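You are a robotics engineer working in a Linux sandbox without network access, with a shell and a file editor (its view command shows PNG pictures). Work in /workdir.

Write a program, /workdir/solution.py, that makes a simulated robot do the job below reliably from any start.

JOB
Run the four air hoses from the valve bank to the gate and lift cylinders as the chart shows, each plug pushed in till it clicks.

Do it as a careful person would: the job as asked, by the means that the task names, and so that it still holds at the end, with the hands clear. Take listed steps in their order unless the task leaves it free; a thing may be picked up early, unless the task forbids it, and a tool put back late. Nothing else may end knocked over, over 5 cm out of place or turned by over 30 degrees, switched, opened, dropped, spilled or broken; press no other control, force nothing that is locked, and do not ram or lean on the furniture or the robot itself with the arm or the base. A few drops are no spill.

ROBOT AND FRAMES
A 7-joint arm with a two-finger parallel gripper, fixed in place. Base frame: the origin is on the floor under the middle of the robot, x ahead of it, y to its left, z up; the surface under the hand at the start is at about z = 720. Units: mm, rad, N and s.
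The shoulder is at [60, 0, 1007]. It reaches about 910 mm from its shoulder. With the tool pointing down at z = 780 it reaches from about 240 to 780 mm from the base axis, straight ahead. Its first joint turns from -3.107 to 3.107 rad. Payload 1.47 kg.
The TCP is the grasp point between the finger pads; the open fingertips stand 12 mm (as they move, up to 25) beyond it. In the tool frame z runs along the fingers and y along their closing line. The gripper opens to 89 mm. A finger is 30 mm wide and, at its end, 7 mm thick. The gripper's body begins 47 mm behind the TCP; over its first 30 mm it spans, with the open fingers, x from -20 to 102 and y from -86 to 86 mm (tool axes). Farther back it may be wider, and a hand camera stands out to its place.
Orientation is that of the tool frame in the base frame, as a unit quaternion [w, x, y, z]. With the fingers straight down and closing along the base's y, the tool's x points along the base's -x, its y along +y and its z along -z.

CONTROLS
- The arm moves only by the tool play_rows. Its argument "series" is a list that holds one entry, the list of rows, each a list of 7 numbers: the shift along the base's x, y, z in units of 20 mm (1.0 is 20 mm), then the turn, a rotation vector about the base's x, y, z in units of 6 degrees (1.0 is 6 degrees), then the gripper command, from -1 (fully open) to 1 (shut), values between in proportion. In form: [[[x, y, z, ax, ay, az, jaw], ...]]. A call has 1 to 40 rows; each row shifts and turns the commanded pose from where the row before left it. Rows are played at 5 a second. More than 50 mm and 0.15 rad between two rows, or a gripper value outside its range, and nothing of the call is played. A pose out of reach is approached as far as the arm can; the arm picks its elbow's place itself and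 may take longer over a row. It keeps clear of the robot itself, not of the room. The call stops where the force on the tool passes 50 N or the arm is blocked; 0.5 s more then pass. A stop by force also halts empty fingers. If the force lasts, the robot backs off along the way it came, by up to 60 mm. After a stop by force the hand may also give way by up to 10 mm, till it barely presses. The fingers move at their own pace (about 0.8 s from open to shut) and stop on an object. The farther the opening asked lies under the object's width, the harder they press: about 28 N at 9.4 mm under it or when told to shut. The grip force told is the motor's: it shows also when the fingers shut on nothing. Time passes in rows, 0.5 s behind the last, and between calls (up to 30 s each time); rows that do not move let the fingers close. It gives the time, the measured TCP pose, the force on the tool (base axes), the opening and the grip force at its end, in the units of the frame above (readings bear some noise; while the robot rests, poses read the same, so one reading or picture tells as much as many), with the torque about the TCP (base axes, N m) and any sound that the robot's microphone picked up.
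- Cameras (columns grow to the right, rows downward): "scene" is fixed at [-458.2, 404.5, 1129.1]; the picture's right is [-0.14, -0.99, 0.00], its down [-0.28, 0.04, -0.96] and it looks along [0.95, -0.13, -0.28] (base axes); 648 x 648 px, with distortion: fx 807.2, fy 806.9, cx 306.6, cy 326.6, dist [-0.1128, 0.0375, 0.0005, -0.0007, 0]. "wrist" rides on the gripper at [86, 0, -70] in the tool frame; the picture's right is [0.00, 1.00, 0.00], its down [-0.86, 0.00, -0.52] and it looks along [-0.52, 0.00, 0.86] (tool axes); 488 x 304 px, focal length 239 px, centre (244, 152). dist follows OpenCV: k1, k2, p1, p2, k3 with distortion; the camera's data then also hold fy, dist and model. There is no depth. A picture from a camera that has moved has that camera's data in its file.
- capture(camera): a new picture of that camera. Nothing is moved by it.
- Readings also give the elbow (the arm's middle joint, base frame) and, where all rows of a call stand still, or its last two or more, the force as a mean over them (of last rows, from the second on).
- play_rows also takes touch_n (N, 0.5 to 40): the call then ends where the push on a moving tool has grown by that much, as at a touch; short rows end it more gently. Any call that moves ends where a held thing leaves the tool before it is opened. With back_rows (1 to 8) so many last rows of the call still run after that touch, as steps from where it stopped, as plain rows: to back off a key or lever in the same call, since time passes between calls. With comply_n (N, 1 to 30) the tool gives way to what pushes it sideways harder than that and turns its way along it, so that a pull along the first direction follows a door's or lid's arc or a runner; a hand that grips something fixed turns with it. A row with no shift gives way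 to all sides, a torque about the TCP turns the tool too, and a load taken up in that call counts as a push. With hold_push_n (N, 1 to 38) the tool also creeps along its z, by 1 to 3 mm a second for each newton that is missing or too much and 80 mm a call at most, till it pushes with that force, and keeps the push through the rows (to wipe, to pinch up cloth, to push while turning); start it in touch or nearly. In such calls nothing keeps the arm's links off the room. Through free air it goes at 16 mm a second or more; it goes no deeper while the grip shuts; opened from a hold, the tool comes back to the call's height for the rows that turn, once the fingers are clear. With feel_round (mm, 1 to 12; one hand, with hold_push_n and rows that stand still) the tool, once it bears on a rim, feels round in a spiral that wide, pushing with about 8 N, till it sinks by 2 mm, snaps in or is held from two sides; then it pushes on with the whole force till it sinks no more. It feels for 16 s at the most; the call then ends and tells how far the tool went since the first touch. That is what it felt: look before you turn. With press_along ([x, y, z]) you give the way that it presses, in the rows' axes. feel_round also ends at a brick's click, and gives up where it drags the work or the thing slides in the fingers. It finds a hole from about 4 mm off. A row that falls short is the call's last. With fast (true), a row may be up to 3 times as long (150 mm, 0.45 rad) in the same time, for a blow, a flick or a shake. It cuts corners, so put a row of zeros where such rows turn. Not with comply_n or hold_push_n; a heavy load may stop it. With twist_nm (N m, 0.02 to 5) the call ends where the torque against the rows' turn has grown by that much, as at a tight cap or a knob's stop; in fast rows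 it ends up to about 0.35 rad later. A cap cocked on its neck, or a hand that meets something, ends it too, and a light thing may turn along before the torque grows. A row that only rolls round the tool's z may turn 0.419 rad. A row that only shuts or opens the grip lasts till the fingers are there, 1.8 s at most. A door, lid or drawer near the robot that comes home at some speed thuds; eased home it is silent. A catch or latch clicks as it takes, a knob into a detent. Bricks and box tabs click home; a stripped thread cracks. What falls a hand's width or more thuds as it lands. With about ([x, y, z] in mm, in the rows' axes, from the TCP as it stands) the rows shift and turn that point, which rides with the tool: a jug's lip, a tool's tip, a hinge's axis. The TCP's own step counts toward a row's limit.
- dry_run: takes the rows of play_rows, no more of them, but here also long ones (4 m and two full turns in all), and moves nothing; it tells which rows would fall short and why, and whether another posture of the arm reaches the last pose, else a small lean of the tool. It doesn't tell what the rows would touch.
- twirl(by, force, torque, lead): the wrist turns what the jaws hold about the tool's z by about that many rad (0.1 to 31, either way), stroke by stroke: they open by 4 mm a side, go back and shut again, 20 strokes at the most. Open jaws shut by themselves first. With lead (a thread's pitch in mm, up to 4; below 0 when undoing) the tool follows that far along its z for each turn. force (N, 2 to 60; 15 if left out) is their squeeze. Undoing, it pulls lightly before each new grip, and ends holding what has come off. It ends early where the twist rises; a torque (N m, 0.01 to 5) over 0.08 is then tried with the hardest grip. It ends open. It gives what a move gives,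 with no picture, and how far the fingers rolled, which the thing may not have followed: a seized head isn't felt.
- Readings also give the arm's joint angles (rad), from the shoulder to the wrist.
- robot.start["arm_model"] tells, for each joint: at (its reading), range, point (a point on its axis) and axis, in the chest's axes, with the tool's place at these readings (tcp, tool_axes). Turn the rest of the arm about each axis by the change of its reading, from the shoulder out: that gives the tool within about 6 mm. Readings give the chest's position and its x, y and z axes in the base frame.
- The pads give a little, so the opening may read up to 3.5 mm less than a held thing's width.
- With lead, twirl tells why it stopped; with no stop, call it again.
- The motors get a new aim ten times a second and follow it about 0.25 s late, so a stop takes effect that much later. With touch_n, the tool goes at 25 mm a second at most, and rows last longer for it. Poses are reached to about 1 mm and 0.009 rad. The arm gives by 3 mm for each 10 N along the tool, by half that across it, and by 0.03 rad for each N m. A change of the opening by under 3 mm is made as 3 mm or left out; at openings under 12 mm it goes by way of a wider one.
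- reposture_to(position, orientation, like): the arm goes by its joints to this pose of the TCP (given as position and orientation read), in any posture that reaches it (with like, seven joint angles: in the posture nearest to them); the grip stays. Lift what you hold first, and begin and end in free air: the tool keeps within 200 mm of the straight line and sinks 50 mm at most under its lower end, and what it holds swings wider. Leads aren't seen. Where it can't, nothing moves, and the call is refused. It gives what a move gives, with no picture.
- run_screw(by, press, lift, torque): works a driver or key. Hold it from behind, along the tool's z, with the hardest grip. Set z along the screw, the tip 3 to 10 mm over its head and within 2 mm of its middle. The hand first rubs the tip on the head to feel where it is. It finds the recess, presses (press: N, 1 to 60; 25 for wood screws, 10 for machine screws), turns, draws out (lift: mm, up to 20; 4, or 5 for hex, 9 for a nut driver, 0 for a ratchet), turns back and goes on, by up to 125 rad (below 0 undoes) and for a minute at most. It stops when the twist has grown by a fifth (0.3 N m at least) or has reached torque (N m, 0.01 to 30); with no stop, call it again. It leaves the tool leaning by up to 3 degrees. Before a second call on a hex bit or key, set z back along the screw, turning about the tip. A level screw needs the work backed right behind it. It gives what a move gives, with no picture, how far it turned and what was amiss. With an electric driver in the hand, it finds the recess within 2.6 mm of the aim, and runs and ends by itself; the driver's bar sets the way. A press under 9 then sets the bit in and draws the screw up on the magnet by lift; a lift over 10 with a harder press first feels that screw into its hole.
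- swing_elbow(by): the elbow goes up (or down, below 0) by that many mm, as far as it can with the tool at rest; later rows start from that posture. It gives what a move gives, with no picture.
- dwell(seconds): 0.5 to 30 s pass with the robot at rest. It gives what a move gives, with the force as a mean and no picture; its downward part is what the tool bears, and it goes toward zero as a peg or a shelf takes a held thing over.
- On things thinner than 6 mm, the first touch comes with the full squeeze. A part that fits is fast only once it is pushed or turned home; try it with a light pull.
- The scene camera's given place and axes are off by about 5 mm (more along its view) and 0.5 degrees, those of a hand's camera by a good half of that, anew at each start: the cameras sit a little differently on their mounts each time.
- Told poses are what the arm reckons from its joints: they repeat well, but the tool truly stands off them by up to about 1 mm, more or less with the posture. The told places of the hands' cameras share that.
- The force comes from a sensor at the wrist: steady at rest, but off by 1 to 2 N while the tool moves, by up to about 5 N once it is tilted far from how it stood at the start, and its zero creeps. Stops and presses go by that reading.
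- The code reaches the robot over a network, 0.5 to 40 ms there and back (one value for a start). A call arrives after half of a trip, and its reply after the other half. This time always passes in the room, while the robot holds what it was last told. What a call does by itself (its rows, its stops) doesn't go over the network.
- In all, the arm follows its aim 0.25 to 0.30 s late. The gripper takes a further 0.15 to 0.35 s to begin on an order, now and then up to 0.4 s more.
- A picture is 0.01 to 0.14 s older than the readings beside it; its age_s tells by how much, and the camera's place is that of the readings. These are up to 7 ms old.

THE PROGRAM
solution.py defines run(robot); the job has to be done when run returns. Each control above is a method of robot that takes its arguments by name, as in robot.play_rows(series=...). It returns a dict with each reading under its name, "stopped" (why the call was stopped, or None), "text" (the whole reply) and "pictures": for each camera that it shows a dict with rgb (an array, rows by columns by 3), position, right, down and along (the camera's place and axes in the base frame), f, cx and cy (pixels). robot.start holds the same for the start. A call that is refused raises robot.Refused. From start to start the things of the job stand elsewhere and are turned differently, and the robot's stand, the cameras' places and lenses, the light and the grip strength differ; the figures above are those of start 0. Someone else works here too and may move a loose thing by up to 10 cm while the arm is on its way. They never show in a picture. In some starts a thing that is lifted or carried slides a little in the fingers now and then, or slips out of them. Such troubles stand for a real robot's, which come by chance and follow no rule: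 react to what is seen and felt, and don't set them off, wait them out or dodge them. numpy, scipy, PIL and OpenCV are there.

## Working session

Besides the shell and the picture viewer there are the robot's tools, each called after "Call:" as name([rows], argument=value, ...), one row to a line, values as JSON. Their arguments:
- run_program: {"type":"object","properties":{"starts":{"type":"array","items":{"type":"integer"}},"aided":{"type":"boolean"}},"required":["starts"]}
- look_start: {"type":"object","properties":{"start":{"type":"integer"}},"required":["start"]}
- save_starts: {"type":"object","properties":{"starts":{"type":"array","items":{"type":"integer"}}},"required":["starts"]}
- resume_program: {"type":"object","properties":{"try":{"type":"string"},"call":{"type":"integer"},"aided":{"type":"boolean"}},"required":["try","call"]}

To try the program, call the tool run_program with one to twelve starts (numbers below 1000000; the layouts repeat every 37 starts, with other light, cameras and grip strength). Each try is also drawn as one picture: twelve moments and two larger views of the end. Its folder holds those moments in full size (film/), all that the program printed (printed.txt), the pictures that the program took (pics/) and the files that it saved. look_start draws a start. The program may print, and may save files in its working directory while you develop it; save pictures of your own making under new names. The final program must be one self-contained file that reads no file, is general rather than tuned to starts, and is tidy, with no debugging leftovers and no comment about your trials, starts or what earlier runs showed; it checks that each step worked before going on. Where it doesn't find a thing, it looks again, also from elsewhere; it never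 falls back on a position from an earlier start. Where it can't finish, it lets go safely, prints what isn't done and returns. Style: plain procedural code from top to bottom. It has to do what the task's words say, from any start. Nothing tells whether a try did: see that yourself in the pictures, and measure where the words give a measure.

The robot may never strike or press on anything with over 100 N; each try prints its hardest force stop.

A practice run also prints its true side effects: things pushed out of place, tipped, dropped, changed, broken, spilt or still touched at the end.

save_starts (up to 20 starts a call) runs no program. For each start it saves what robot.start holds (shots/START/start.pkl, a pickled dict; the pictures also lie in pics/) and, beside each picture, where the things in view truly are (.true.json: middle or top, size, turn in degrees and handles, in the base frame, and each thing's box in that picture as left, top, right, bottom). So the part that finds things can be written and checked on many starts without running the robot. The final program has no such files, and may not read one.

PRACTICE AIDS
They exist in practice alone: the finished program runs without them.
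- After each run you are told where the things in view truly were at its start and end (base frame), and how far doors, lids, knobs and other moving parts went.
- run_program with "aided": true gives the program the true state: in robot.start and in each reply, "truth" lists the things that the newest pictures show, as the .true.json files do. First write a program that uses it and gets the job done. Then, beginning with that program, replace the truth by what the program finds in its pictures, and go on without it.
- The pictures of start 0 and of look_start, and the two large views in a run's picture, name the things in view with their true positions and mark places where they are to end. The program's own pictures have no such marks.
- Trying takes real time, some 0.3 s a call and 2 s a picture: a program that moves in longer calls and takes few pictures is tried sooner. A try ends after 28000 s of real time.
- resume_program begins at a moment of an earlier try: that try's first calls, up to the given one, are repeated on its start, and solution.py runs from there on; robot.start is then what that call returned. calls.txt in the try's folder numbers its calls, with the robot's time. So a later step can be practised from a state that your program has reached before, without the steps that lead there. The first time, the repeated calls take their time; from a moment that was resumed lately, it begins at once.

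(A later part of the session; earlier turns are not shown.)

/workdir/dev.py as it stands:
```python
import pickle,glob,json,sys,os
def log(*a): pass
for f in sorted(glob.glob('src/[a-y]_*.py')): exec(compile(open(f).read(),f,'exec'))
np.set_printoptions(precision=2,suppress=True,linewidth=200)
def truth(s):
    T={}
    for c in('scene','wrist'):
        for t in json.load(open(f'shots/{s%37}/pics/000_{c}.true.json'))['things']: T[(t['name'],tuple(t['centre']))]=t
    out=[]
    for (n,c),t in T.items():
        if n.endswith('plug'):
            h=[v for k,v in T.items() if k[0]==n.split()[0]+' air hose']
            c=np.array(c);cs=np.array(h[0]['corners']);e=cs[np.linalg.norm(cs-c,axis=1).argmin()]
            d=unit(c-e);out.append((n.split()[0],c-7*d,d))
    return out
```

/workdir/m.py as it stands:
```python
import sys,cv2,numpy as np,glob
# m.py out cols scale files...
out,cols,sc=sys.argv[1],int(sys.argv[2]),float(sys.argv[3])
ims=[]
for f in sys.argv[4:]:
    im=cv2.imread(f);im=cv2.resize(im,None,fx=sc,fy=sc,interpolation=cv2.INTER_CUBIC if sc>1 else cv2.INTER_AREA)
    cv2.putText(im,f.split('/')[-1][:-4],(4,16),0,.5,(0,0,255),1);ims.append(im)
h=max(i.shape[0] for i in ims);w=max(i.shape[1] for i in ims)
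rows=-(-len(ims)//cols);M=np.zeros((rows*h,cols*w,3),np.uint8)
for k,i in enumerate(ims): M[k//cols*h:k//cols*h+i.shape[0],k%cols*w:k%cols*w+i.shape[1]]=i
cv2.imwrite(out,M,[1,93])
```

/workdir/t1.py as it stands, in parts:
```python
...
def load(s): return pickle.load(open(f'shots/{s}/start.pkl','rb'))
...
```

```bash
cd /workdir && cat src/f_carry.py
```

```text
# ---------------------------------------------------------------- carrying

def carry_through(robot, poses, step):
    """Moves what is held through the poses, going on once if the arm halts on the way."""
    try:
        move_through(robot, poses, step)
    except Trouble:
        if "robot's body" not in str(state["reading"]["stopped"]):
            raise
        nearest = np.argmin([np.linalg.norm(position - state["position"]) for position, _ in poses])
        move_through(robot, poses[nearest:], 10.0)
    if state["reading"]["width"] < 2.5:
        raise Trouble(f"the {state['held']} hose slipped out")


def held_centre():
    return state["position"] + state["axes"] @ state["grip"]


def held_station():
    """The held plug's place and heading in the row frame."""
    outward = bearing(held_centre())
    angle = wrap(outward - state["row"][2]) + np.pi / 2 - wrap(outward - yaw_and_tilt(state["axes"])[0])
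    return np.append(base_to_row(held_centre()), angle)


def glide(robot, *stations):
    """Takes the held plug through stations (u, n, z, heading in the row frame), easing in and out."""
    stations = np.array([held_station(), *stations], float)
    marks = np.append(0, np.cumsum(np.linalg.norm(np.diff(stations, axis=0) * [1, 1, 1, 200], axis=1)))
    count = int(np.clip(marks[-1] / 18, 4, 38))
    poses = []
    for mark in marks[-1] * (0.5 - 0.5 * np.cos(np.linspace(0, np.pi, count + 1)[1:])):
        *place, angle = (np.interp(mark, marks, values) for values in stations.T)
        place = row_to_base(place)
        axes = tool_axes(feasible_yaw(place, state["row"][2] - np.pi / 2 + angle))
        poses.append(within_reach(place, place - axes @ state["grip"], axes))
    carry_through(robot, poses, 45.0)
    if abs(state["reading"]["joint angles"][2]) > 0.9 and bearing(state["position"]) < MAST_BEARING - 0.35:
        try:
            note_reading(robot.swing_elbow(by=200))
        except robot.Refused:
            pass


def lift_off(robot):
    """Draws the held plug up along the fingers till the hand is over the fixtures."""
    rise = max(BENCH_Z + 75.0 - held_centre()[2], 1.0)
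    carry_through(robot, [(state["position"] - rise * state["axes"][:, 2], state["axes"])], 12.0)


def free_spot(wish, angle):
    """A place (u, n) near the wished one where the held plug can be taken again with ease."""
    u, n = np.mgrid[-120:61:10, 0:61:5]
    n = 125.0 + n if wish[1] > 25 else np.where(wish[0] + u < -420, -45.0, -66.0) - n
    spots = np.column_stack([np.clip(wish[0] + u.ravel(), -545, 400), n.ravel(), np.zeros(n.size)])
    clutter = cKDTree(np.vstack([base_to_row(other_hoses(state["held"])), [1e4, 1e4, 0]]))
    room = np.min([clutter.query(spots + x * level(angle))[0] for x in (-20, 0, 25)], axis=0)
    beyond = np.maximum(np.hypot(*(row_to_base(spots) - SHOULDER)[:, :2].T) - 700, 0)
    cost = 0.12 * np.linalg.norm(spots[:, :2] - wish, axis=1) - np.minimum(room, 36) + beyond
    return spots[cost.argmin(), :2]


def put_down(robot, wish, angle):
    """Lays the held plug on a free spot near the wished one and lets go."""
    u, n = free_spot(wish, angle)
    log("   put down", u, n)  # DEBUG
    here = held_station()
    glide(robot, [u, n, min(here[2], 110.0), angle], [u, n, 32.0, angle])
    lower_to(robot, state["position"] - (held_centre()[2] - BENCH_Z - PLUG_RADIUS - 1.0) * UP, state["axes"])
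    let_go(robot)


def draw_to_waiting_place(robot, further=0.0):
    """Draws the hose along the row by the held plug, and lays that plug down in front of it."""
    u, n, z, _ = held_station()
    wish = np.array(WAITING_PLACE[state["held"]])
    if n < 25:
        put_down(robot, np.minimum(wish, [u - further, 0.0]), np.pi)
    else:
        glide(robot, [wish[0] + 70, REAR_LANE, max(z, 90.0), np.pi], [wish[0] + 50, 120.0, 150.0, np.pi + 0.1],
              [wish[0] + 40, -30.0, 140.0, np.pi + 0.35])
        put_down(robot, wish, np.pi + 0.3)


def hoist_hose(robot):
    """Lifts the whole hose free by the held plug and lays it out straight, towards its waiting place."""
    u, n, _, angle = held_station()
    lane = REAR_LANE - 20 if n > 25 else FRONT_LANE
    top = HOSE_LENGTH + 100.0
    glide(robot, [u, lane, 170.0, angle], [np.clip(u, -110.0, 200.0), lane, top, angle])
    end = np.array(WAITING_PLACE[state["held"]])
    start = np.array([end[0] + HOSE_LENGTH - 70.0, FRONT_LANE])
    if start[0] < 0:
        start[1] = REAR_LANE + 10
    way = unit(end - start)
    angle = heading(way) % (2 * np.pi)
    glide(robot, [*start, top, angle])
    glide(robot, [*start, HOSE_LENGTH, angle], [*(start + 110 * way), HOSE_LENGTH - 150.0, angle],
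          [*(end - 70 * way), 140.0, angle])


# ---------------------------------------------------------------- plugging in

def plugging_pose(port, gap):
    """The tool pose that holds the plug straight in line with the port, that far short of home."""
    inward = state["row"][2]
    seated = seated_centre(port)
    for roll in sorted(np.radians(np.arange(-24, 25, 2)), key=abs):
        axes = turn_matrix(roll * level(inward)) @ tool_axes(inward, -state["grip pitch"])
        if reach_margin(seated - axes @ state["grip"], axes) > 18:
            break
    return seated - gap * level(inward) - axes @ state["grip"], axes


def carry_to_port(robot, port):
    """Brings the held plug over the port. It is turned last, so that the hose is drawn, not pushed."""
    u, n, _, angle = held_station()
    goal = PORT_U[port]
    if n > -20:
        glide(robot, [u, n, 190.0, angle], [goal + 20, -100.0, 190.0, 0.0], [goal, -45.0, 110.0, np.pi / 2])
    elif len(open_ports(state["held"])) == 2:
        glide(robot, [goal + 10, -50.0, 130.0, 0.0], [goal, -45.0, 110.0, np.pi / 2])
    else:
        glide(robot, [(u + goal) / 2, -60.0, 170.0, (angle + np.pi / 2) / 2], [goal, -45.0, 130.0, np.pi / 2])


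def gap_left(port):
    """How far the held plug is from sitting home in the port."""
    return (seated_centre(port) - held_centre()) @ level(state["row"][2])


def push_till_click(robot, port, reach, force):
    """Pushes the held plug in from where it is, feeling for the hole on the way; tells if it clicked."""
    inward = level(state["row"][2])
    along = [float(v) for v in inward]
    position = state["position"]  # DEBUG
    steps = [([make_row(inward)] * int(gap_left(port) + 6), dict(touch_n=4)),
             ([make_row()] * 10, dict(hold_push_n=27, feel_round=reach, press_along=along)),
             ([make_row(0.9 * inward)] * 36, dict(touch_n=force))]
    for rows, options in steps:
        reply = play(robot, rows, **options)
        log("   push", port, round(gap_left(port), 1), (state["position"] - position) @ state["axes"], np.array(reply["wrist_force"]) @ state["axes"], reply.get("heard"), reply["width"])  # DEBUG
        if "snap" in str(reply.get("heard")):
            return True
        if not holds_plug():
            raise Trouble(f"the {state['held']} plug slipped out at {port}")
        if "feel_round" in options and gap_left(port) > 10:
            break
    return False


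def push_home(robot, port):
    for attempt in range(3):
        settle_at(robot, *plugging_pose(port, PLUG_NOSE - SEATED_DEPTH + 4.0))
        before = state["position"]
        if push_till_click(robot, port, 5 + 2 * attempt, 32 + 3 * attempt):
            return
        move_to(robot, before, step=5.0)
    raise Trouble(f"the {state['held']} plug did not click into {port}")


def colour_at(port):
    return next(colour for colour, ports in CHART.items() if port in ports)


def measure_gaps(robot, ports):
    """Looks down on neighbouring ports: how far each one's plug is from home; None if it has none."""
    inward = state["row"][2]
    middle = np.mean([seated_centre(port) for port in ports], axis=0)
    camera = look_down_on(robot, middle - 8.0 * level(inward), 190.0, inward)
    gaps = {}
    for port in ports:
        expected = dict(colour=colour_at(port), centre=seated_centre(port) - 2 * level(inward), axis=level(inward))
        plug = fit_plug([camera], expected, [5, 5, 1e-3, 0.05, 1e-5])
        offset = base_to_row(plug["centre"]) - base_to_row(seated_centre(port))
        gaps[port] = -offset[1] if plug["match"] > 0.35 and abs(offset[0]) < 4 and offset[1] > -14 else None
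        log("   gap", port, offset, round(plug["match"], 2))  # DEBUG
    return gaps


def take_from_port(robot, port, gap):
    """Grips the plug that sticks in a port."""
    state.update({"grip": np.array([3.0, 0.0, FINGERTIP - 7.0]), "grip pitch": 0.0})
    position, axes = plugging_pose(port, gap)
    hover(robot, position, axes)
    if lower_to(robot, position, axes) > 4.5:
        raise Trouble(f"something is in the way at {port}")
    state["held"] = colour_at(port)
    close_fingers(robot)
    if not holds_plug():
        raise Trouble(f"the grip on the plug in {port} is not clean")


def check_ports(robot, ports):
    """Sees which of the ports have their plug home, and pushes home those that stick out."""
    for port, gap in measure_gaps(robot, ports).items():
        state["done"].discard(port)
        if gap is not None and gap > HOME_TOLERANCE:
            take_from_port(robot, port, gap)
            push_till_click(robot, port, 3, 36)
            let_go(robot)
            gap = measure_gaps(robot, [port])[port]
        if gap is not None and gap <= HOME_TOLERANCE:
            state["done"].add(port)
```

```bash
cd /workdir && cat src/g_main.py src/z_debug.py build.sh sumr.sh
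```

```text
# ---------------------------------------------------------------- the steps of the job

def grip_plug(robot, plug):
    """Looks closely at a loose plug, takes it and lifts it. Till that has worked, it counts as a miss."""
    state["misses"].append(plug)
    plug, clutter = look_closely(robot, plug)
    grasp = plan_grasp(plug, clutter)
    if grasp is None:
        raise Trouble(f"there is no room for the fingers at the {plug['colour']} plug")
    take_plug(robot, plug, grasp)
    lift_off(robot)
    state["misses"].pop()


def connect(robot, colour, plug):
    """Puts the plug into its port, or at least lays it where it can be gripped better."""
    port = open_ports(colour)[-1]
    grip_plug(robot, plug)
    if not grip_is_fit():
        u, n, _, angle = held_station()
        put_down(robot, np.array([u, n]), angle)
        return
    carry_to_port(robot, port)
    push_home(robot, port)
    state["done"].add(port)
    let_go(robot)
    check_ports(robot, [port])


def draw(robot, colour, plug):
    """Brings a loose hose's left plug to its waiting place."""
    grip_plug(robot, plug)
    draw_to_waiting_place(robot)


def draw_further(robot, colour, plug):
    """Draws a loose hose on by its left plug, so that its right plug comes to lie elsewhere."""
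    grip_plug(robot, plug)
    draw_to_waiting_place(robot, 50.0)


def lay_out(robot, colour, plug):
    """Lays out a loose hose anew."""
    grip_plug(robot, plug)
    hoist_hose(robot)
    draw_to_waiting_place(robot)


def start_over(robot, colour, plug):
    """Takes out the first plug of a hose whose other plug can't be got at, and lays the hose out anew."""
    port, = set(CHART[colour]) & state["done"]
    gap = measure_gaps(robot, [port])[port]
    if gap is None:
        state["done"].discard(port)
        return
    take_from_port(robot, port, gap)
    move_to(robot, *plugging_pose(port, 26.0), step=3.0)
    if not holds_plug():
        raise Trouble(f"the {colour} plug did not come out of {port}")
    state["done"].discard(port)
    lift_off(robot)
    hoist_hose(robot)
    draw_to_waiting_place(robot)


def pull_clear(robot, colour, plug):
    """Pulls a hose into the open by its body, when the fingers can't get at its plugs."""
    take_hose(robot, colour, [plug["centre"]] if plug else [])
    lift_off(robot)
    u, n, _, angle = held_station()
    put_down(robot, np.array([u - 40.0 * np.sign(u), REAR_LANE if n > 25 else -110.0]), angle)


# ---------------------------------------------------------------- choosing the next step

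def look_over(robot, places, n, height, lean):
    """Pictures from above, along the row."""
    places = places[::-1] if base_to_row(state["position"])[0] > 0 else places
    return [look_down_on(robot, row_to_base([u, n, 0.0]), height, state["row"][2], lean) for u in places]


def steps_for(colour, plugs):
    """What could be done next with a hose: (cost, step, plug). The hoses in front come first, upper ones before lower."""
    own = sorted((plug for plug in plugs if plug["colour"] == colour), key=lambda plug: base_to_row(plug["centre"])[0])
    if len(open_ports(colour)) == 1:
        return [(0, connect, plug) for plug in own] + [(70, start_over, None)]
    drawn = (colour, "draw") in state["tries"] or (colour, "lay_out") in state["tries"]
    rank = {"blue": 5, "green": 22}.get(colour, 30 if drawn else 100)
    steps = [(rank + 35, lay_out, plug) for plug in own] + [(rank + 60, pull_clear, plug) for plug in own or [None]]
    if len(own) == 2:
        (u, n, _), (_, other_n, _) = base_to_row([plug["centre"] for plug in own])
        if n < -10 and (drawn or n > -135) and u < WAITING_PLACE[colour][0] + 70:
            steps.append((rank, connect, own[1]))
            if other_n < -10 and u > -400:
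                steps.append((rank + 14, draw_further, own[0]))
        elif rank < 30:
            steps.append((rank / 10, draw, own[0]))
        else:
            steps.append((rank + n / 20 + 20 * lies_under_another(colour, plugs), draw, own[0]))
        if n < -10 and drawn:
            steps.append((rank + 8, connect, own[1]))
    return steps


def grip_cost(plug, plugs):
    """What counts against taking a plug: want of room, and earlier misses at the same place."""
    clutter = all_points({"hoses": other_hoses(plug["colour"])}, [other for other in plugs if other is not plug])
    grasp = plan_grasp(plug, clutter)
    misses = sum(miss["colour"] == plug["colour"] and np.linalg.norm(miss["centre"] - plug["centre"]) < 15
                 for miss in state["misses"])
    return 25 * misses + (70 if grasp is None else grasp["cost"])


def rated_steps(plugs):
    """All steps, the best first; a plug that is hard to grip and earlier tries count against a step."""
    for plug in plugs:
        plug["grip cost"] = grip_cost(plug, plugs)
    rated = []
    for colour in filter(open_ports, CHART):
        for cost, step, plug in steps_for(colour, plugs):
            cost += (5 if step is connect else 20) * state["tries"].get((colour, step.__name__), 0)
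            if step not in (start_over, pull_clear):
                cost += plug["grip cost"]
            rated.append((cost, colour, step, plug))
    return sorted(rated, key=lambda entry: entry[0])


def choose_step(robot):
    """Looks in front of the fixtures, then behind them, then more closely, till a step is clear."""
    views = [([-230.0, 0.0, 200.0], -30.0, 400.0, 0.2), ([-230.0, 0.0, 200.0], 130.0, 400.0, 0.4),
             ([-430.0, -250.0, -80.0, 100.0, 280.0], -50.0, 260.0, 0.15)]
    cameras = []
    for index, view in enumerate(views):
        cameras += look_over(robot, *view)
        if "bench tint" not in state:
            learn_bench_tint(cameras)
        state["hoses"] = hose_points(cameras, row_to_base([0, 0, 0]), 700.0, 2.0)
        plugs = loose_plugs(cameras)
        steps = rated_steps(plugs)
        log("steps", [(round(c), k[0], s.__name__, p and base_to_row(p["centre"])[:2].round().tolist()) for c, k, s, p in steps[:4]])  # DEBUG
        cost, colour, step, plug = steps[0]
        if sum(other["colour"] == colour for other in plugs) == len(open_ports(colour)) and (cost < 40 or index > 0):
            break
    return colour, step, plug


def free_the_hand(robot):
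    """After a step has failed: lays down what is still held, and draws the hand up."""
    if state["held"] and holds_plug():
        try:
            lift_off(robot)
            u, n, _, _ = held_station()
            if len(open_ports(state["held"])) == 1:
                put_down(robot, np.add(WAITING_PLACE[state["held"]], [65.0, 0.0]), np.pi)
            else:
                put_down(robot, np.array([u, n]), 0.0 if held_station()[3] < 2.0 else np.pi)
        except Trouble as trouble:
            print(trouble)
    let_go(robot)


def run(robot):
    state.clear()
    state.update(jaw=-1.0, mount=np.zeros(6), done=set(), tries={}, misses=[], held=None)
    note_reading(robot.start)
    survey_fixtures(robot)
    work(robot)


def work(robot):
    names = list(PORT_U)
    for _ in range(36):
        try:
            if len(state["done"]) == len(names):
                for first in range(0, len(names), 2):
                    check_ports(robot, names[first:first + 2])
                if len(state["done"]) == len(names):
                    break
            colour, step, plug = choose_step(robot)
            key = colour, step.__name__
            state["tries"][key] = state["tries"].get(key, 0) + 1
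            log("===", step.__name__, colour, state["reading"]["time"], state["calls"])  # DEBUG
            step(robot, colour, plug)
        except Trouble as trouble:
            log("TROUBLE", trouble, state["reading"]["time"], state["calls"], state["reading"]["stopped"], base_to_row(state["position"]), np.round(state["reading"]["joint angles"], 2))  # DEBUG
            free_the_hand(robot)
    look_over(robot, [-230.0, 0.0, 200.0], -30.0, 400.0, 0.2)
    print("done", len(state["done"]))




# DEBUG-BEGIN
import pickle
np.set_printoptions(precision=1, suppress=True, linewidth=250)
def log(*a): print(*a, file=open('log.txt', 'a'))
_last = {}
def truth_in_hand():
    out = []
    for t in _last.get('truth') or []:
        if t['name'] == state['held'] + ' hose plug':
            p = (np.array(t['centre']) - state['position']) @ state['axes']
            if np.linalg.norm(p) < 60: out.append(((p - [7, 0, 0]).round(1).tolist(), t.get('tilt')))
    return out
_run = run
def run(robot):
    class Spy:
        Refused = robot.Refused
        start = robot.start
        def __getattr__(self, name):
            def call(**k):
                r = getattr(robot, name)(**k)
                state['calls'] = state.get('calls', 0) + 1
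                if 'truth' in r: _last['truth'] = r['truth']
                if r.get('heard'): log('   heard', r['heard'], state['calls'])
                if name == 'capture':
                    pickle.dump({k: v for k, v in state.items() if k not in ('reading', 'hoses')}, open(f"state{state['calls']:03d}.pkl", 'wb'))
                return r
            return call
    _run(Spy())
# DEBUG-END
#!/bin/bash
cd /workdir && cat src/[a-y]_*.py src/z_debug.py > solution.py && python3 -m pyflakes solution.py 2>/dev/null; python3 -c "compile(open('solution.py').read(),'s','exec')"
#!/bin/bash
# summary of a run's logs
for d in runs/$1_*; do echo "## ${d#*start}: $(tail -1 $d/printed.txt | cut -c1-150) resets $(grep -c reset $d/log.txt)"; grep -h "===\|TROUBLE\|short\|heard [^s]" $d/log.txt | python3 -c "
import sys,re
o=[]
for l in sys.stdin:
    w=l.split()
    if w[0]=='===': o.append({'connect':'c','draw':'d','draw_further':'df'}.get(w[1],w[1])+w[2][0].upper()+w[4])
    elif w[0]=='TROUBLE': o.append('!'+re.sub(r'\bthe ','',' '.join(l.split('[')[0].split()[1:]))[:90]+'!')
    else: o.append('<'+' '.join(w)[:70]+'>')
print(' '.join(o))"; done
```

Call:
look_start(start=46)

```text
time: 0.0
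position: [370.4, 127.0, 1077.5]
orientation: [0.0, 0.0, 1.0, -0.001]
wrist_force: [0.0, 0.0, 0.0]
moment: [0.0, 0.0, 0.0]
width: 88.9
grip_force: 0.1
joint angles: [1.168, -0.604, -0.562, 2.169, -0.309, 1.506, -2.431]
elbow: [35.0, -131.1, 1272.9]
chest position: [-0.1, 0.0, 1007.2]
chest axes: [[1.0, -0.0002, 0.0], [0.0002, 1.0, 0.0], [0.0, 0.0, 1.0]]
pictures: runs/029_start46/pics/000_scene.png, runs/029_start46/pics/000_wrist.png
```

```bash
cd /workdir && ls runs | tr '\n' ' ' && ls && cat pan.py pick.py res.py && cat runs/028_start109/log.txt | sed -n 1,200p | cut -c1-220 | grep -n "TROUBLE\|===\|put down\|heard t\|short\|reset"
```

```text
002_start1 004_start0 005_start0 006_start0 007_start0 008_start25 008_start5 009_start13 009_start14 009_start17 009_start2 009_start20 009_start26 009_start3 009_start34 009_start8 009_start9 010_start0 011_start0 012_start0 013_start13 013_start2 013_start5 013_start7 014_start13 014_start2 014_start5 014_start7 015_start7 016_start13 016_start19 016_start2 016_start25 017_start19 018_start19 019_start13 019_start19 019_start2 019_start25 019_start5 019_start7 020_start0 020_start10 020_start17 020_start20 020_start23 020_start25 020_start29 020_start3 020_start34 020_start7 020_start8 020_start9 021_start38 021_start41 021_start43 021_start49 021_start52 021_start65 022_start9 023_start9 024_start9 025_start9 026_start9 027_start9 028_start101 028_start104 028_start105 028_start106 028_start107 028_start109 028_start85 028_start90 028_start92 028_start95 028_start96 028_start98 029_start46 b1.txt
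b2.txt
b3.txt
base.py
body9.py
build.sh
depth.py
dev.py
drape.py
e21.py
e22.py
ed.py
lib0.py
m.py
mont.py
old
pan.py
pick.py
pics
res.py
rows.pkl
runs
sc.py
shots
solution.py
src
start0
sumr.sh
t1.py
t10.py
t11.py
t12.py
t13.py
t14.py
t15.py
t16.py
t17.py
t18.py
t2.py
t3.py
t4.py
t5.py
t6.py
t7.py
t8.py
t9.py
v
z.py
# pan.py out cols run[:from:to]... : top-down mosaics of each survey in a run
exec(open('dev.py').read())
from lib0 import loadpic
def load_run(run):
    pics=sorted(glob.glob(f'{run}/pics/*_wrist.png'),key=lambda f:int(os.path.basename(f).split('_')[0]))[1:]
    sts=sorted(glob.glob(f'{run}/state*.pkl'),key=lambda f:int(os.path.basename(f)[5:-4]))
    last=pickle.load(open(sts[-1],'rb'))
    out=[]
    for p,s in zip(pics,sts):
        c=remounted(loadpic(p),last['mount']);c['st']=pickle.load(open(s,'rb'));c['name']=str(c['st']['calls']);c['file']=p;out.append(c)
    state.clear();state.update(last)
    return out
def mosaic(cams,res=2.5,u0=-620,u1=460):
    n,u=np.mgrid[290:-270:-res,u0:u1:res]
    P=row_to_base(np.stack([u,n,0*u+4],-1));best=np.full(u.shape,1e9);im=np.zeros(u.shape+(3,),np.uint8)
    for c in cams:
        px=project(c,P);d=np.hypot(*(P-c['position'])[...,:2].transpose(2,0,1))+1e9*~in_clear_view(px,1)
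        w=cv2.remap(c['rgb'][:,:,::-1].copy(),px[...,0].astype('f4'),px[...,1].astype('f4'),cv2.INTER_LINEAR)
        m=d<best;im[m]=w[m];best=np.minimum(best,d)
    cv2.putText(im,cams[0]['name'],(4,14),0,.5,(0,0,255),1)
    return im
def surveys(cams):
    groups=[];prev=-9
    for i,c in enumerate(cams):
        if i>=6 and abs(c['position'][2]-1120)<6:
            if i==prev+1 and len(groups[-1])<6: groups[-1].append(c)
            else: groups.append([c])
            prev=i
    return groups
if __name__=='__main__':
    ims=[]
    for run in sys.argv[3:]:
        run,*lim=run.split(':');groups=surveys(load_run(run))
        if lim: groups=[g for g in groups if int(lim[0])<=int(g[-1]['name'])+12 and int(g[0]['name'])<=int(lim[1])]
        for g in groups:
            im=mosaic(g);cv2.putText(im,run.split('start')[1],(60,14),0,.5,(0,255,255),1);ims.append(im)
    cols=int(sys.argv[2]);ims+=[ims[0]*0]*(-len(ims)%cols)
    cv2.imwrite(sys.argv[1],np.vstack([np.hstack(ims[i:i+cols]) for i in range(0,len(ims),cols)]))
# pick.py out cols scale run:call ... : wrist pictures taken at (or just before) these calls
import sys,glob,os,subprocess
fs=[]
for a in sys.argv[4:]:
    run,call=a.split(':');run='runs/'+run
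    pics=sorted(glob.glob(f'{run}/pics/*_wrist.png'),key=lambda f:int(os.path.basename(f).split('_')[0]))[1:]
    sts=sorted(int(os.path.basename(f)[5:-4]) for f in glob.glob(f'{run}/state*.pkl'))
    fs.append([p for p,s in zip(pics,sts) if s<=int(call)][-1])
subprocess.run(['python3','m.py']+sys.argv[1:4]+fs)
# res.py run call bodyfile : solution.py that restores the state saved at that capture call and runs body(robot)
import sys,pickle,glob,base64
run,call,body=sys.argv[1],int(sys.argv[2]),sys.argv[3]
f=[f for f in sorted(glob.glob(f'{run}/state*.pkl')) if int(f[-7:-4])<=call][-1]
st=pickle.load(open(f,'rb'));st['calls']=call
src=''.join(open(g).read() for g in sorted(glob.glob('src/[a-y]_*.py')))
src+=f'''

def run(robot):
    import base64,pickle
    state.clear();state.update(pickle.loads(base64.b64decode({base64.b64encode(pickle.dumps(st))!r})))
    state.setdefault("hoses",{{c:np.zeros((0,3)) for c in CHART}})
    note_reading(robot.dwell(seconds=.5))
'''+''.join('    '+l for l in open(body))+open('src/z_debug.py').read()
open('solution.py','w').write(src);compile(src,'s','exec');print(f)
1:   reset [ 1.   0.3  0.7  1.6 -0.1  1.3 -2.8] [ 0.8  0.2  0.8  1.8 -0.2  1.2 -2.7]
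4:=== draw green 39.5 21
5:   reset [ 1.   0.3  0.7  1.6 -0.1  1.3 -1.7] [ 1.1  0.2  0.5  1.8 -0.1  1.1 -1.6]
9:   put down -355.0 -96.0
10:TROUBLE the hand fell 74 mm short (out of reach) 62.9 35 None [-296.  -114.    92.9] [ 2.3 -0.  -0.2  2.6 -0.   0.6 -1.1]
11:   put down -297.72285938515364 -116.0
12:   heard thud 38
13:   reset [ 1.   0.3  0.7  1.6 -0.1  1.3 -0.1] [ 1.   0.2  0.5  1.8 -0.1  1.1  0. ]
15:=== connect blue 80.0 48
18:TROUBLE something is in the way of the blue plug 96.5 60 stopped in row 8: the force on the tool changed by as much as was asked; the commanded pose now lies on the row's line, as far along as the tool got [ 171.8 -159.3
19:   reset [ 1.   0.3  0.7  1.6 -0.1  1.3 -0.1] [ 1.1  0.2  0.5  1.8 -0.1  1.2  0. ]
21:=== draw_further blue 111.7 71
25:   put down -367.19141282604437 -66.0
26:   reset [ 1.2  0.3  0.   1.6 -0.   1.3 -0.4] [ 1.2  0.2  0.   1.8 -0.   1.1 -0.3]
28:=== connect blue 154.1 97
36:   reset [ 1.   0.3  0.7  1.6 -0.1  1.3 -0.1] [ 1.   0.2  0.6  1.8 -0.1  1.2  0. ]
38:=== connect blue 207.6 129
42:   put down -139.30905936676163 -66.0
44:=== connect blue 244.7 154
45:   reset [ 1.   0.3  0.7  1.6 -0.1  1.3 -1.4] [ 1.1  0.2  0.5  1.8 -0.1  1.1 -1.4]
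54:=== connect green 292.9 186
64:=== connect green 345.0 218
74:=== draw yellow 398.0 255
78:   put down -474.0 -60.0
79:   reset [ 1.2  0.3  0.   1.6 -0.   1.3 -0.4] [ 1.2  0.2  0.   1.8 -0.   1.1 -0.3]
81:   reset [ 1.   0.3  0.7  1.6 -0.1  1.3 -0.1] [ 1.1  0.2  0.5  1.8 -0.1  1.2  0. ]
83:=== connect yellow 453.2 291
85:   reset [ 0.9  0.3  0.7  1.6 -0.1  1.3  1. ] [ 0.9  0.2  0.5  1.8 -0.1  1.2  1. ]
94:=== connect yellow 512.3 324
96:   reset [ 1.   0.3  0.7  1.6 -0.1  1.3 -1.2] [ 1.   0.2  0.5  1.8 -0.1  1.1 -1.1]
103:   reset [ 1.   0.3  0.7  1.6 -0.1  1.3 -0.1] [ 1.   0.2  0.5  1.8 -0.1  1.2  0. ]
105:   reset [ 1.   0.3  0.7  1.6 -0.1  1.3 -0.1] [ 1.   0.2  0.5  1.8 -0.1  1.2  0. ]
107:=== draw red 575.6 363
111:   put down -490.0 -80.0
112:   reset [ 1.2  0.3  0.   1.6 -0.   1.3 -0.4] [ 1.2  0.2  0.   1.8 -0.   1.1 -0.3]
114:   reset [ 1.   0.3  0.7  1.6 -0.1  1.3 -0.1] [ 1.1  0.2  0.5  1.8 -0.1  1.2  0. ]
116:=== connect red 633.6 399
118:   reset [ 0.9  0.3  0.7  1.6 -0.1  1.3  1. ] [ 0.9  0.2  0.5  1.8 -0.1  1.1  1.1]
126:=== connect red 688.0 432
127:   reset [ 1.   0.3  0.7  1.6 -0.1  1.3 -1.2] [ 1.1  0.2  0.5  1.8 -0.1  1.1 -1.1]
143:   reset [ 1.   0.3  0.7  1.6 -0.1  1.3 -0.1] [ 1.1  0.2  0.5  1.8 -0.1  1.2  0. ]
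```

View /workdir/runs/029_start46/pics/000_scene.png

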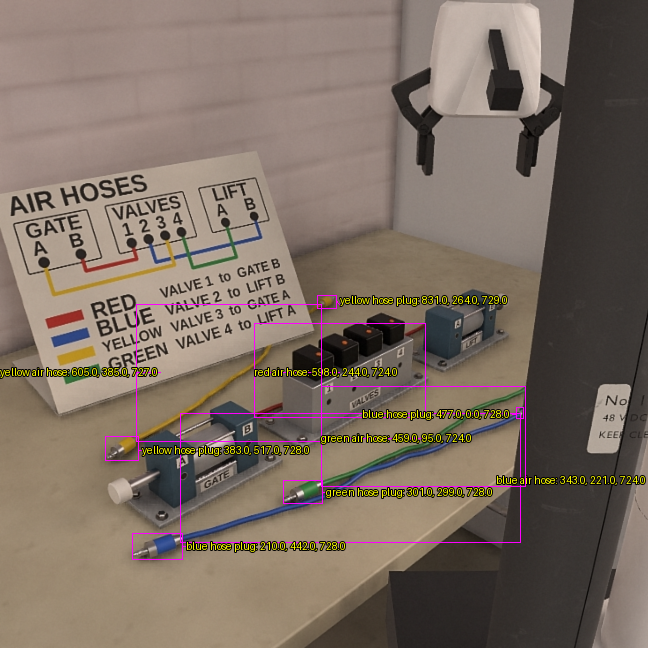

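```bash
cd /workdir && ls runs/027_start9 runs/027_start9/pics runs/027_start9/film | head -80; cat body9.py; cat runs/027_start9/log.txt | cut -c1-200 | head -60; cat t12.py
```

```text
runs/027_start9:
calls.txt
film
film.png
log.txt
pics
printed.txt
solution.py
state030.pkl
state032.pkl
state038.pkl
state042.pkl
state045.pkl
state047.pkl
state049.pkl
state051.pkl
state053.pkl
state055.pkl

runs/027_start9/film:
00_47s.png
01_53s.png
02_60s.png
03_66s.png
04_68s.png
05_77s.png
06_79s.png
07_81s.png
08_84s.png
09_86s.png
10_90s.png
11_93s.png

runs/027_start9/pics:
035_wrist.json
035_wrist.png
038_wrist.json
038_wrist.png
041_wrist.json
041_wrist.png
048_wrist.json
048_wrist.png
053_scene.json
053_scene.png
057_scene.json
057_scene.png
059_scene.json
059_scene.png
061_scene.json
061_scene.png
063_scene.json
063_scene.png
065_scene.json
065_scene.png
067_wrist.json
067_wrist.png
plug = dict(colour="yellow", centre=row_to_base([-278, 138, 8]), axis=level(state["row"][2] + np.pi / 2 + 0.2))
grip_plug(robot, plug)
robot.capture(camera="scene")
glide(robot, [-100, 100, 200, np.pi * .75], [60, 80, 200, np.pi / 4], [170, 100, 120, -0.3])
robot.capture(camera="scene")
for k in range(2):
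    d = row_to_base([135, -55, 0]) - row_to_base([0, 0, 0])
    play(robot, [make_row(d), make_row(d), make_row()], fast=True)
    log(state["reading"]["text"], held_station())
    robot.capture(camera="scene")
    glide(robot, [170, 100, 120, -0.3])
    robot.capture(camera="scene")
look_down_on(robot, row_to_base([0, 130, 0]), 400, state["row"][2], 0.4)
close yellow [-276.   139.1    5.8] [192.4  -4.3] 0.9
hover [ 0.4 -0.1  0. ] 0.5 0.88
grip 0.9 [ 2.6 -0.6 17.7] 16.0 [-0.3, -0.4, -0.2]
time: 80.8
position: [774.1, -57.3, 858.5]
orientation: [0.0, 0.856, -0.517, -0.001]
wrist_force: [-0.5, 0.5, -0.1]
moment: [0.02, -0.06, -0.01]
width: 16.0
grip_force: 27.9
joint angles: [0.007, 1.257, -0.449, 0.401, 0.426, 1.522, 0.925]
elbow: [352.8, -21.1, 1051.9]
out of reach, approached as far as the arm can: row 2 (row 2: the arm is stretched; short by 41.0 mm and 0.0 rad)
joints allow a turn about the tool's z of: [2.094, -4.014]
chest position: [-0.1, -0.1, 1007.0]
chest axes: [[1.0, -0.0001, 0.0], [0.0001, 1.0, 0.0], [0.0, 0.0, 1.0]] [401.2   5.9 120.8  -0.3]
time: 86.1
position: [774.4, -62.6, 857.2]
orientation: [0.0, 0.856, -0.517, 0.0]
wrist_force: [-0.5, 0.4, -0.5]
moment: [0.05, -0.06, -0.02]
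width: 15.7
grip_force: 28.0
joint angles: [0.0, 1.279, -0.499, 0.368, 0.476, 1.538, 0.913]
elbow: [354.0, -25.1, 1047.1]
out of reach, approached as far as the arm can: row 2 (row 2: the arm is stretched; short by 37.0 mm and 0.0 rad)
joints allow a turn about the tool's z of: [2.094, -4.014]
chest position: [-0.1, -0.1, 1007.0]
chest axes: [[1.0, -0.0001, 0.0], [0.0001, 1.0, 0.0], [0.0, 0.0, 1.0]] [405.2   2.4 119.5  -0.3]
exec(open('dev.py').read())
R=pickle.load(open('rows.pkl','rb'))
for s in range(37):
    state['row']=np.array(R[s]);T=truth(s);o=f'{s:2d} h{np.degrees(R[s][2]):3.0f} '
    for c in('blue','green','red','yellow'):
        P=sorted([base_to_row(p) for n,p,d in T if n==c],key=lambda p:p[0])
        o+=' | '+c[0]+' '+' '.join(f'{p[0]:4.0f},{p[1]:4.0f}' for p in P).ljust(19)
    print(o)
```

```bash
cd /workdir && ls runs/02[2-6]_start9/pics/*.png | tr '\n' ' '; cat m.py; python3 t12.py; python3 -c "
import json
for t in json.load(open('shots/9/pics/000_scene.true.json')): print(t)"
```

```text
runs/022_start9/pics/000_scene.png runs/022_start9/pics/000_wrist.png runs/022_start9/pics/002_wrist.png runs/022_start9/pics/005_wrist.png runs/022_start9/pics/007_wrist.png runs/022_start9/pics/010_wrist.png runs/022_start9/pics/012_wrist.png runs/022_start9/pics/016_wrist.png runs/022_start9/pics/019_wrist.png runs/022_start9/pics/021_wrist.png runs/022_start9/pics/023_wrist.png runs/022_start9/pics/026_wrist.png runs/022_start9/pics/028_wrist.png runs/022_start9/pics/030_wrist.png runs/022_start9/pics/033_wrist.png runs/022_start9/pics/035_wrist.png runs/023_start9/pics/036_wrist.png runs/023_start9/pics/041_wrist.png runs/023_start9/pics/043_wrist.png runs/024_start9/pics/034_wrist.png runs/024_start9/pics/037_wrist.png runs/024_start9/pics/040_wrist.png runs/025_start9/pics/035_wrist.png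 runs/025_start9/pics/038_wrist.png runs/025_start9/pics/041_wrist.png runs/025_start9/pics/046_wrist.png runs/025_start9/pics/053_scene.png runs/025_start9/pics/055_scene.png runs/025_start9/pics/057_scene.png runs/025_start9/pics/059_scene.png runs/025_start9/pics/061_scene.png runs/025_start9/pics/063_scene.png runs/025_start9/pics/065_scene.png runs/026_start9/pics/035_wrist.png runs/026_start9/pics/038_wrist.png runs/026_start9/pics/041_wrist.png runs/026_start9/pics/046_wrist.png runs/026_start9/pics/051_scene.png runs/026_start9/pics/053_scene.png runs/026_start9/pics/056_scene.png runs/026_start9/pics/058_scene.png runs/026_start9/pics/060_scene.png runs/026_start9/pics/062_scene.png runs/026_start9/pics/064_scene.png import sys,cv2,numpy as np,glob
# m.py out cols scale files...
out,cols,sc=sys.argv[1],int(sys.argv[2]),float(sys.argv[3])
ims=[]
for f in sys.argv[4:]:
    im=cv2.imread(f);im=cv2.resize(im,None,fx=sc,fy=sc,interpolation=cv2.INTER_CUBIC if sc>1 else cv2.INTER_AREA)
    cv2.putText(im,f.split('/')[-1][:-4],(4,16),0,.5,(0,0,255),1);ims.append(im)
h=max(i.shape[0] for i in ims);w=max(i.shape[1] for i in ims)
rows=-(-len(ims)//cols);M=np.zeros((rows*h,cols*w,3),np.uint8)
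for k,i in enumerate(ims): M[k//cols*h:k//cols*h+i.shape[0],k%cols*w:k%cols*w+i.shape[1]]=i
cv2.imwrite(out,M,[1,93])
 0 h 45  | b -350, -35  145, -92 | g -287, -73  213, -55 | r -176, 118  323, 176 | y -235, 197  266, 230
 1 h 45  | b -375,-124  126,-149 | g -267, -44  228,-130 | r -157, 148  343, 127 | y -190,  83  297, 192
 2 h 45  | b -344,-101  157, -77 | g -150,-112  351,-114 | r -218, 123  281, 139 | y -298, 197  162,  82
 3 h 45  | b -367, -40  108,-171 | g -239,-139  259,-111 | r -153,  96  348, 106 | y -176, 169  205, -97
 4 h 45  | b -318, -72  180,-141 | g -334,-161  155, -72 | r -138,  96  364,  92 | y -190, 185  312, 189
 5 h 45  | b -378,-154  124,-154 | g -122, -76  380, -86 | r -362,  97  139, 106 | y -302, 159  198, 207
 6 h  0  | b -272,-159  208, -29 | g -182, -51           | r -346, 129  155, 111 | y -306, 170  196, 195
 7 h 45  | b -263, -63  239, -75 | g -312,-148  189,-113 | r -305, 117  196,  96 | y -182, 142  317, 197
 8 h 45  | b -190, -39  305,-128 | g -278,-132  147,  54 | r -171, 108  324, 147 | y -131, 171  365, 108
 9 h 45  | b -346, -40  142,-160 | g -180, -76  318,-139 | r -189,  87  313, 105 | y -277, 139  206, 274
10 h 90  | b -344, -44  146,-149 | g -259,-177  222, -41 | r -336,  93  166, 104 | y  161, 171          
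11 h  0  | b -323,-103  176,-163 | g -229, -92  271, -46 | r -221, 136  281, 128 | y -297, 113  205,  89
12 h 45  | b -129,-153  372,-170 | g -138,-100  364,-121 | r -247, 119  255, 111 | y -266, 230  235, 198
13 h 90  | b -236,-171  266,-179 | g -319, -88  182, -72 | r -217, 101  285, 100 | y -174, 156  328, 168
14 h 45  | b -234, -62  268, -47 | g -201,-101  301, -91 | r -159, 134           | y -260, 104  236, 173
15 h 45  | b -225, -61  277, -49 | g -175,-132  325, -87 | r -330, 147  172, 121 | y -295, 219  203, 162
16 h 45  | b -348,-107  150,-172 | g -254, -98  246, -49 | r -275, 206  218, 113 | y -167, 202  333, 154
17 h  0  | b -367, -64  134, -79 | g -183, -45           | r -200,  73           | y -307,  90  189, 177
18 h  0  | b -335,-170  166,-140 | g -199, -60  303, -82 | r -199, 104  303,  85 | y -170, 161  328, 226
19 h 90  | b -321, -94  180, -68 | g -164, -75  334,-134 | r -174, 110  325, 162 | y -100, 199  370,  84
20 h 45  | b -376, -91  121,-168 | g -294,-122  203, -45 | r -144,   9  291, 151 | y -277, 165  221, 100
21 h 45  | b -156,-138  346,-146 | g -318,-124  182, -87 | r -352, 131  149, 138 | y -230, 221  268, 155
22 h 45  | b -162, -72  338,-114 | g -192,-140  311,-152 | r -258, 127  229, 194 | y -157, 165  340,  95
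23 h 90  | b -173,-164  329,-186 | g -358,-108  144,-128 | r -258, 231  233, 125 | y -370, 167  127, 163
24 h 45  | b -340,-113  161,-134 | g -245,-129  256,-164 | r -316,  88  186, 109 | y -227, 114  270, 186
25 h  0  | b -156,-177  338,-177 | g -254, -70  248, -91 | r -188,  96  311, 157 | y -270, 138  229,  88
26 h 45  | b -357, -38  127,-166 | g  180, -88           | r -182, 108  320,  87 | y -295, 124  207, 162
27 h 45  | b -305,-108  195, -60 | g -148,-118  354,-140 | r -308, 212  168, 106 | y -343, 133  156, 165
28 h 90  | b -202,-160  285, -50 | g -257, -81  244,-102 | r -174,  83  328,  92 | y -267, 101  231, 162
29 h 90  | b -162, -89  339,-106 | g -318,-177  178,-176 | r -179,  93  319, 163 | y -314, 205  187, 172
30 h 45  | b -308,-137  193,-159 | g -315, -52  183,-112 | r -238,  93  263, 115 | y -227, 217  276, 207
31 h 45  | b -210, -47  291, -72 | g -322,-139  179,-129 | r -251, 127  250, 128 | y -207,  95  295,  96
32 h  0  | b -317,-155  185,-154 | g -160, -67  342, -80 | r -119, 104           | y -297, 119  200, 186
33 h 45  | b -159,-141  341, -93 | g -346,-116  151, -47 | r -196, 105  305,  86 | y -282, 188  220, 200
34 h  0  | b -313,-167  172, -43 | g -179, -61  311, -84 | r -154, 139  347,  99 | y -321, 214  179, 168
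35 h 90  | b -318, -57  173,-164 | g -173,-157  328,-123 | r -227,  87  274, 128 | y -331, 125  167, 184
36 h  0  | b -171, -58  331, -69 | g -343, -67  159, -92 | r -303, 117  198,  99 | y -302, 210  196, 145
time_s
things
```

```bash
cd /workdir && python3 m.py v/a.jpg 2 1.6 runs/022_start9/pics/030_wrist.png runs/022_start9/pics/033_wrist.png runs/022_start9/pics/035_wrist.png runs/023_start9/pics/036_wrist.png runs/023_start9/pics/041_wrist.png runs/024_start9/pics/037_wrist.png; python3 m.py v/b.jpg 3 0.8 runs/025_start9/pics/05[3579]_scene.png runs/025_start9/pics/06[15]_scene.png; python3 -c "
import json
for t in json.load(open('shots/9/pics/000_scene.true.json'))['things']: print(t)"
```

```text
{'name': 'red air hose', 'centre': [598.0, 244.0, 724.0], 'corners': [[426.0, 404.0, 728.0], [426.0, 404.0, 728.0], [770.0, 84.0, 728.0], [770.0, 84.0, 728.0]], 'top_z': 728.0, 'box': [212, 179, 437, 327]}
{'name': 'red hose plug', 'centre': [409.0, 420.0, 728.0], 'size': [16.0, 16.0, 50.0], 'yaw': -169.0, 'tilt': 90, 'foot_top_z': [720.0, 736.0], 'box': [188, 323, 214, 342]}
{'name': 'red hose plug', 'centre': [787.0, 68.0, 728.0], 'size': [16.0, 16.0, 50.0], 'yaw': -158.0, 'tilt': 90, 'foot_top_z': [720.0, 736.0], 'box': [434, 165, 459, 183]}
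{'name': 'blue air hose', 'centre': [343.0, 221.0, 724.0], 'corners': [[222.0, 422.0, 728.0], [465.0, 20.0, 728.0], [465.0, 20.0, 728.0], [222.0, 422.0, 728.0]], 'top_z': 728.0, 'box': [171, 353, 440, 443]}
{'name': 'blue hose plug', 'centre': [210.0, 442.0, 728.0], 'size': [16.0, 16.0, 50.0], 'yaw': 58.0, 'tilt': 90, 'foot_top_z': [720.0, 736.0], 'box': [142, 439, 172, 453]}
{'name': 'blue hose plug', 'centre': [477.0, 0.0, 728.0], 'size': [16.0, 16.0, 50.0], 'yaw': -159.0, 'tilt': 90, 'foot_top_z': [720.0, 736.0], 'box': [438, 344, 467, 357]}
{'name': 'yellow air hose', 'centre': [605.0, 385.0, 727.0], 'corners': [[403.0, 505.0, 728.0], [403.0, 505.0, 728.0], [812.0, 276.0, 731.0], [812.0, 276.0, 731.0]], 'top_z': 733.0, 'box': [151, 135, 336, 326]}
{'name': 'yellow hose plug', 'centre': [383.0, 517.0, 728.0], 'size': [16.0, 16.0, 50.0], 'yaw': -121.0, 'tilt': 90, 'foot_top_z': [717.0, 739.0], 'box': [130, 323, 154, 346]}
{'name': 'yellow hose plug', 'centre': [831.0, 264.0, 729.0], 'size': [16.0, 16.0, 50.0], 'yaw': 48.0, 'tilt': 85, 'foot_top_z': [716.0, 742.0], 'box': [333, 118, 355, 138]}
{'name': 'green air hose', 'centre': [459.0, 95.0, 724.0], 'corners': [[315.0, 280.0, 728.0], [603.0, -91.0, 728.0], [603.0, -91.0, 728.0], [315.0, 280.0, 728.0]], 'top_z': 728.0, 'box': [307, 290, 517, 391]}
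{'name': 'green hose plug', 'centre': [301.0, 299.0, 728.0], 'size': [16.0, 16.0, 50.0], 'yaw': 175.0, 'tilt': 90, 'foot_top_z': [720.0, 736.0]}
{'name': 'green hose plug', 'centre': [617.0, -109.0, 728.0], 'size': [16.0, 16.0, 50.0], 'yaw': -162.0, 'tilt': 90, 'foot_top_z': [720.0, 736.0], 'box': [515, 278, 543, 294]}
```

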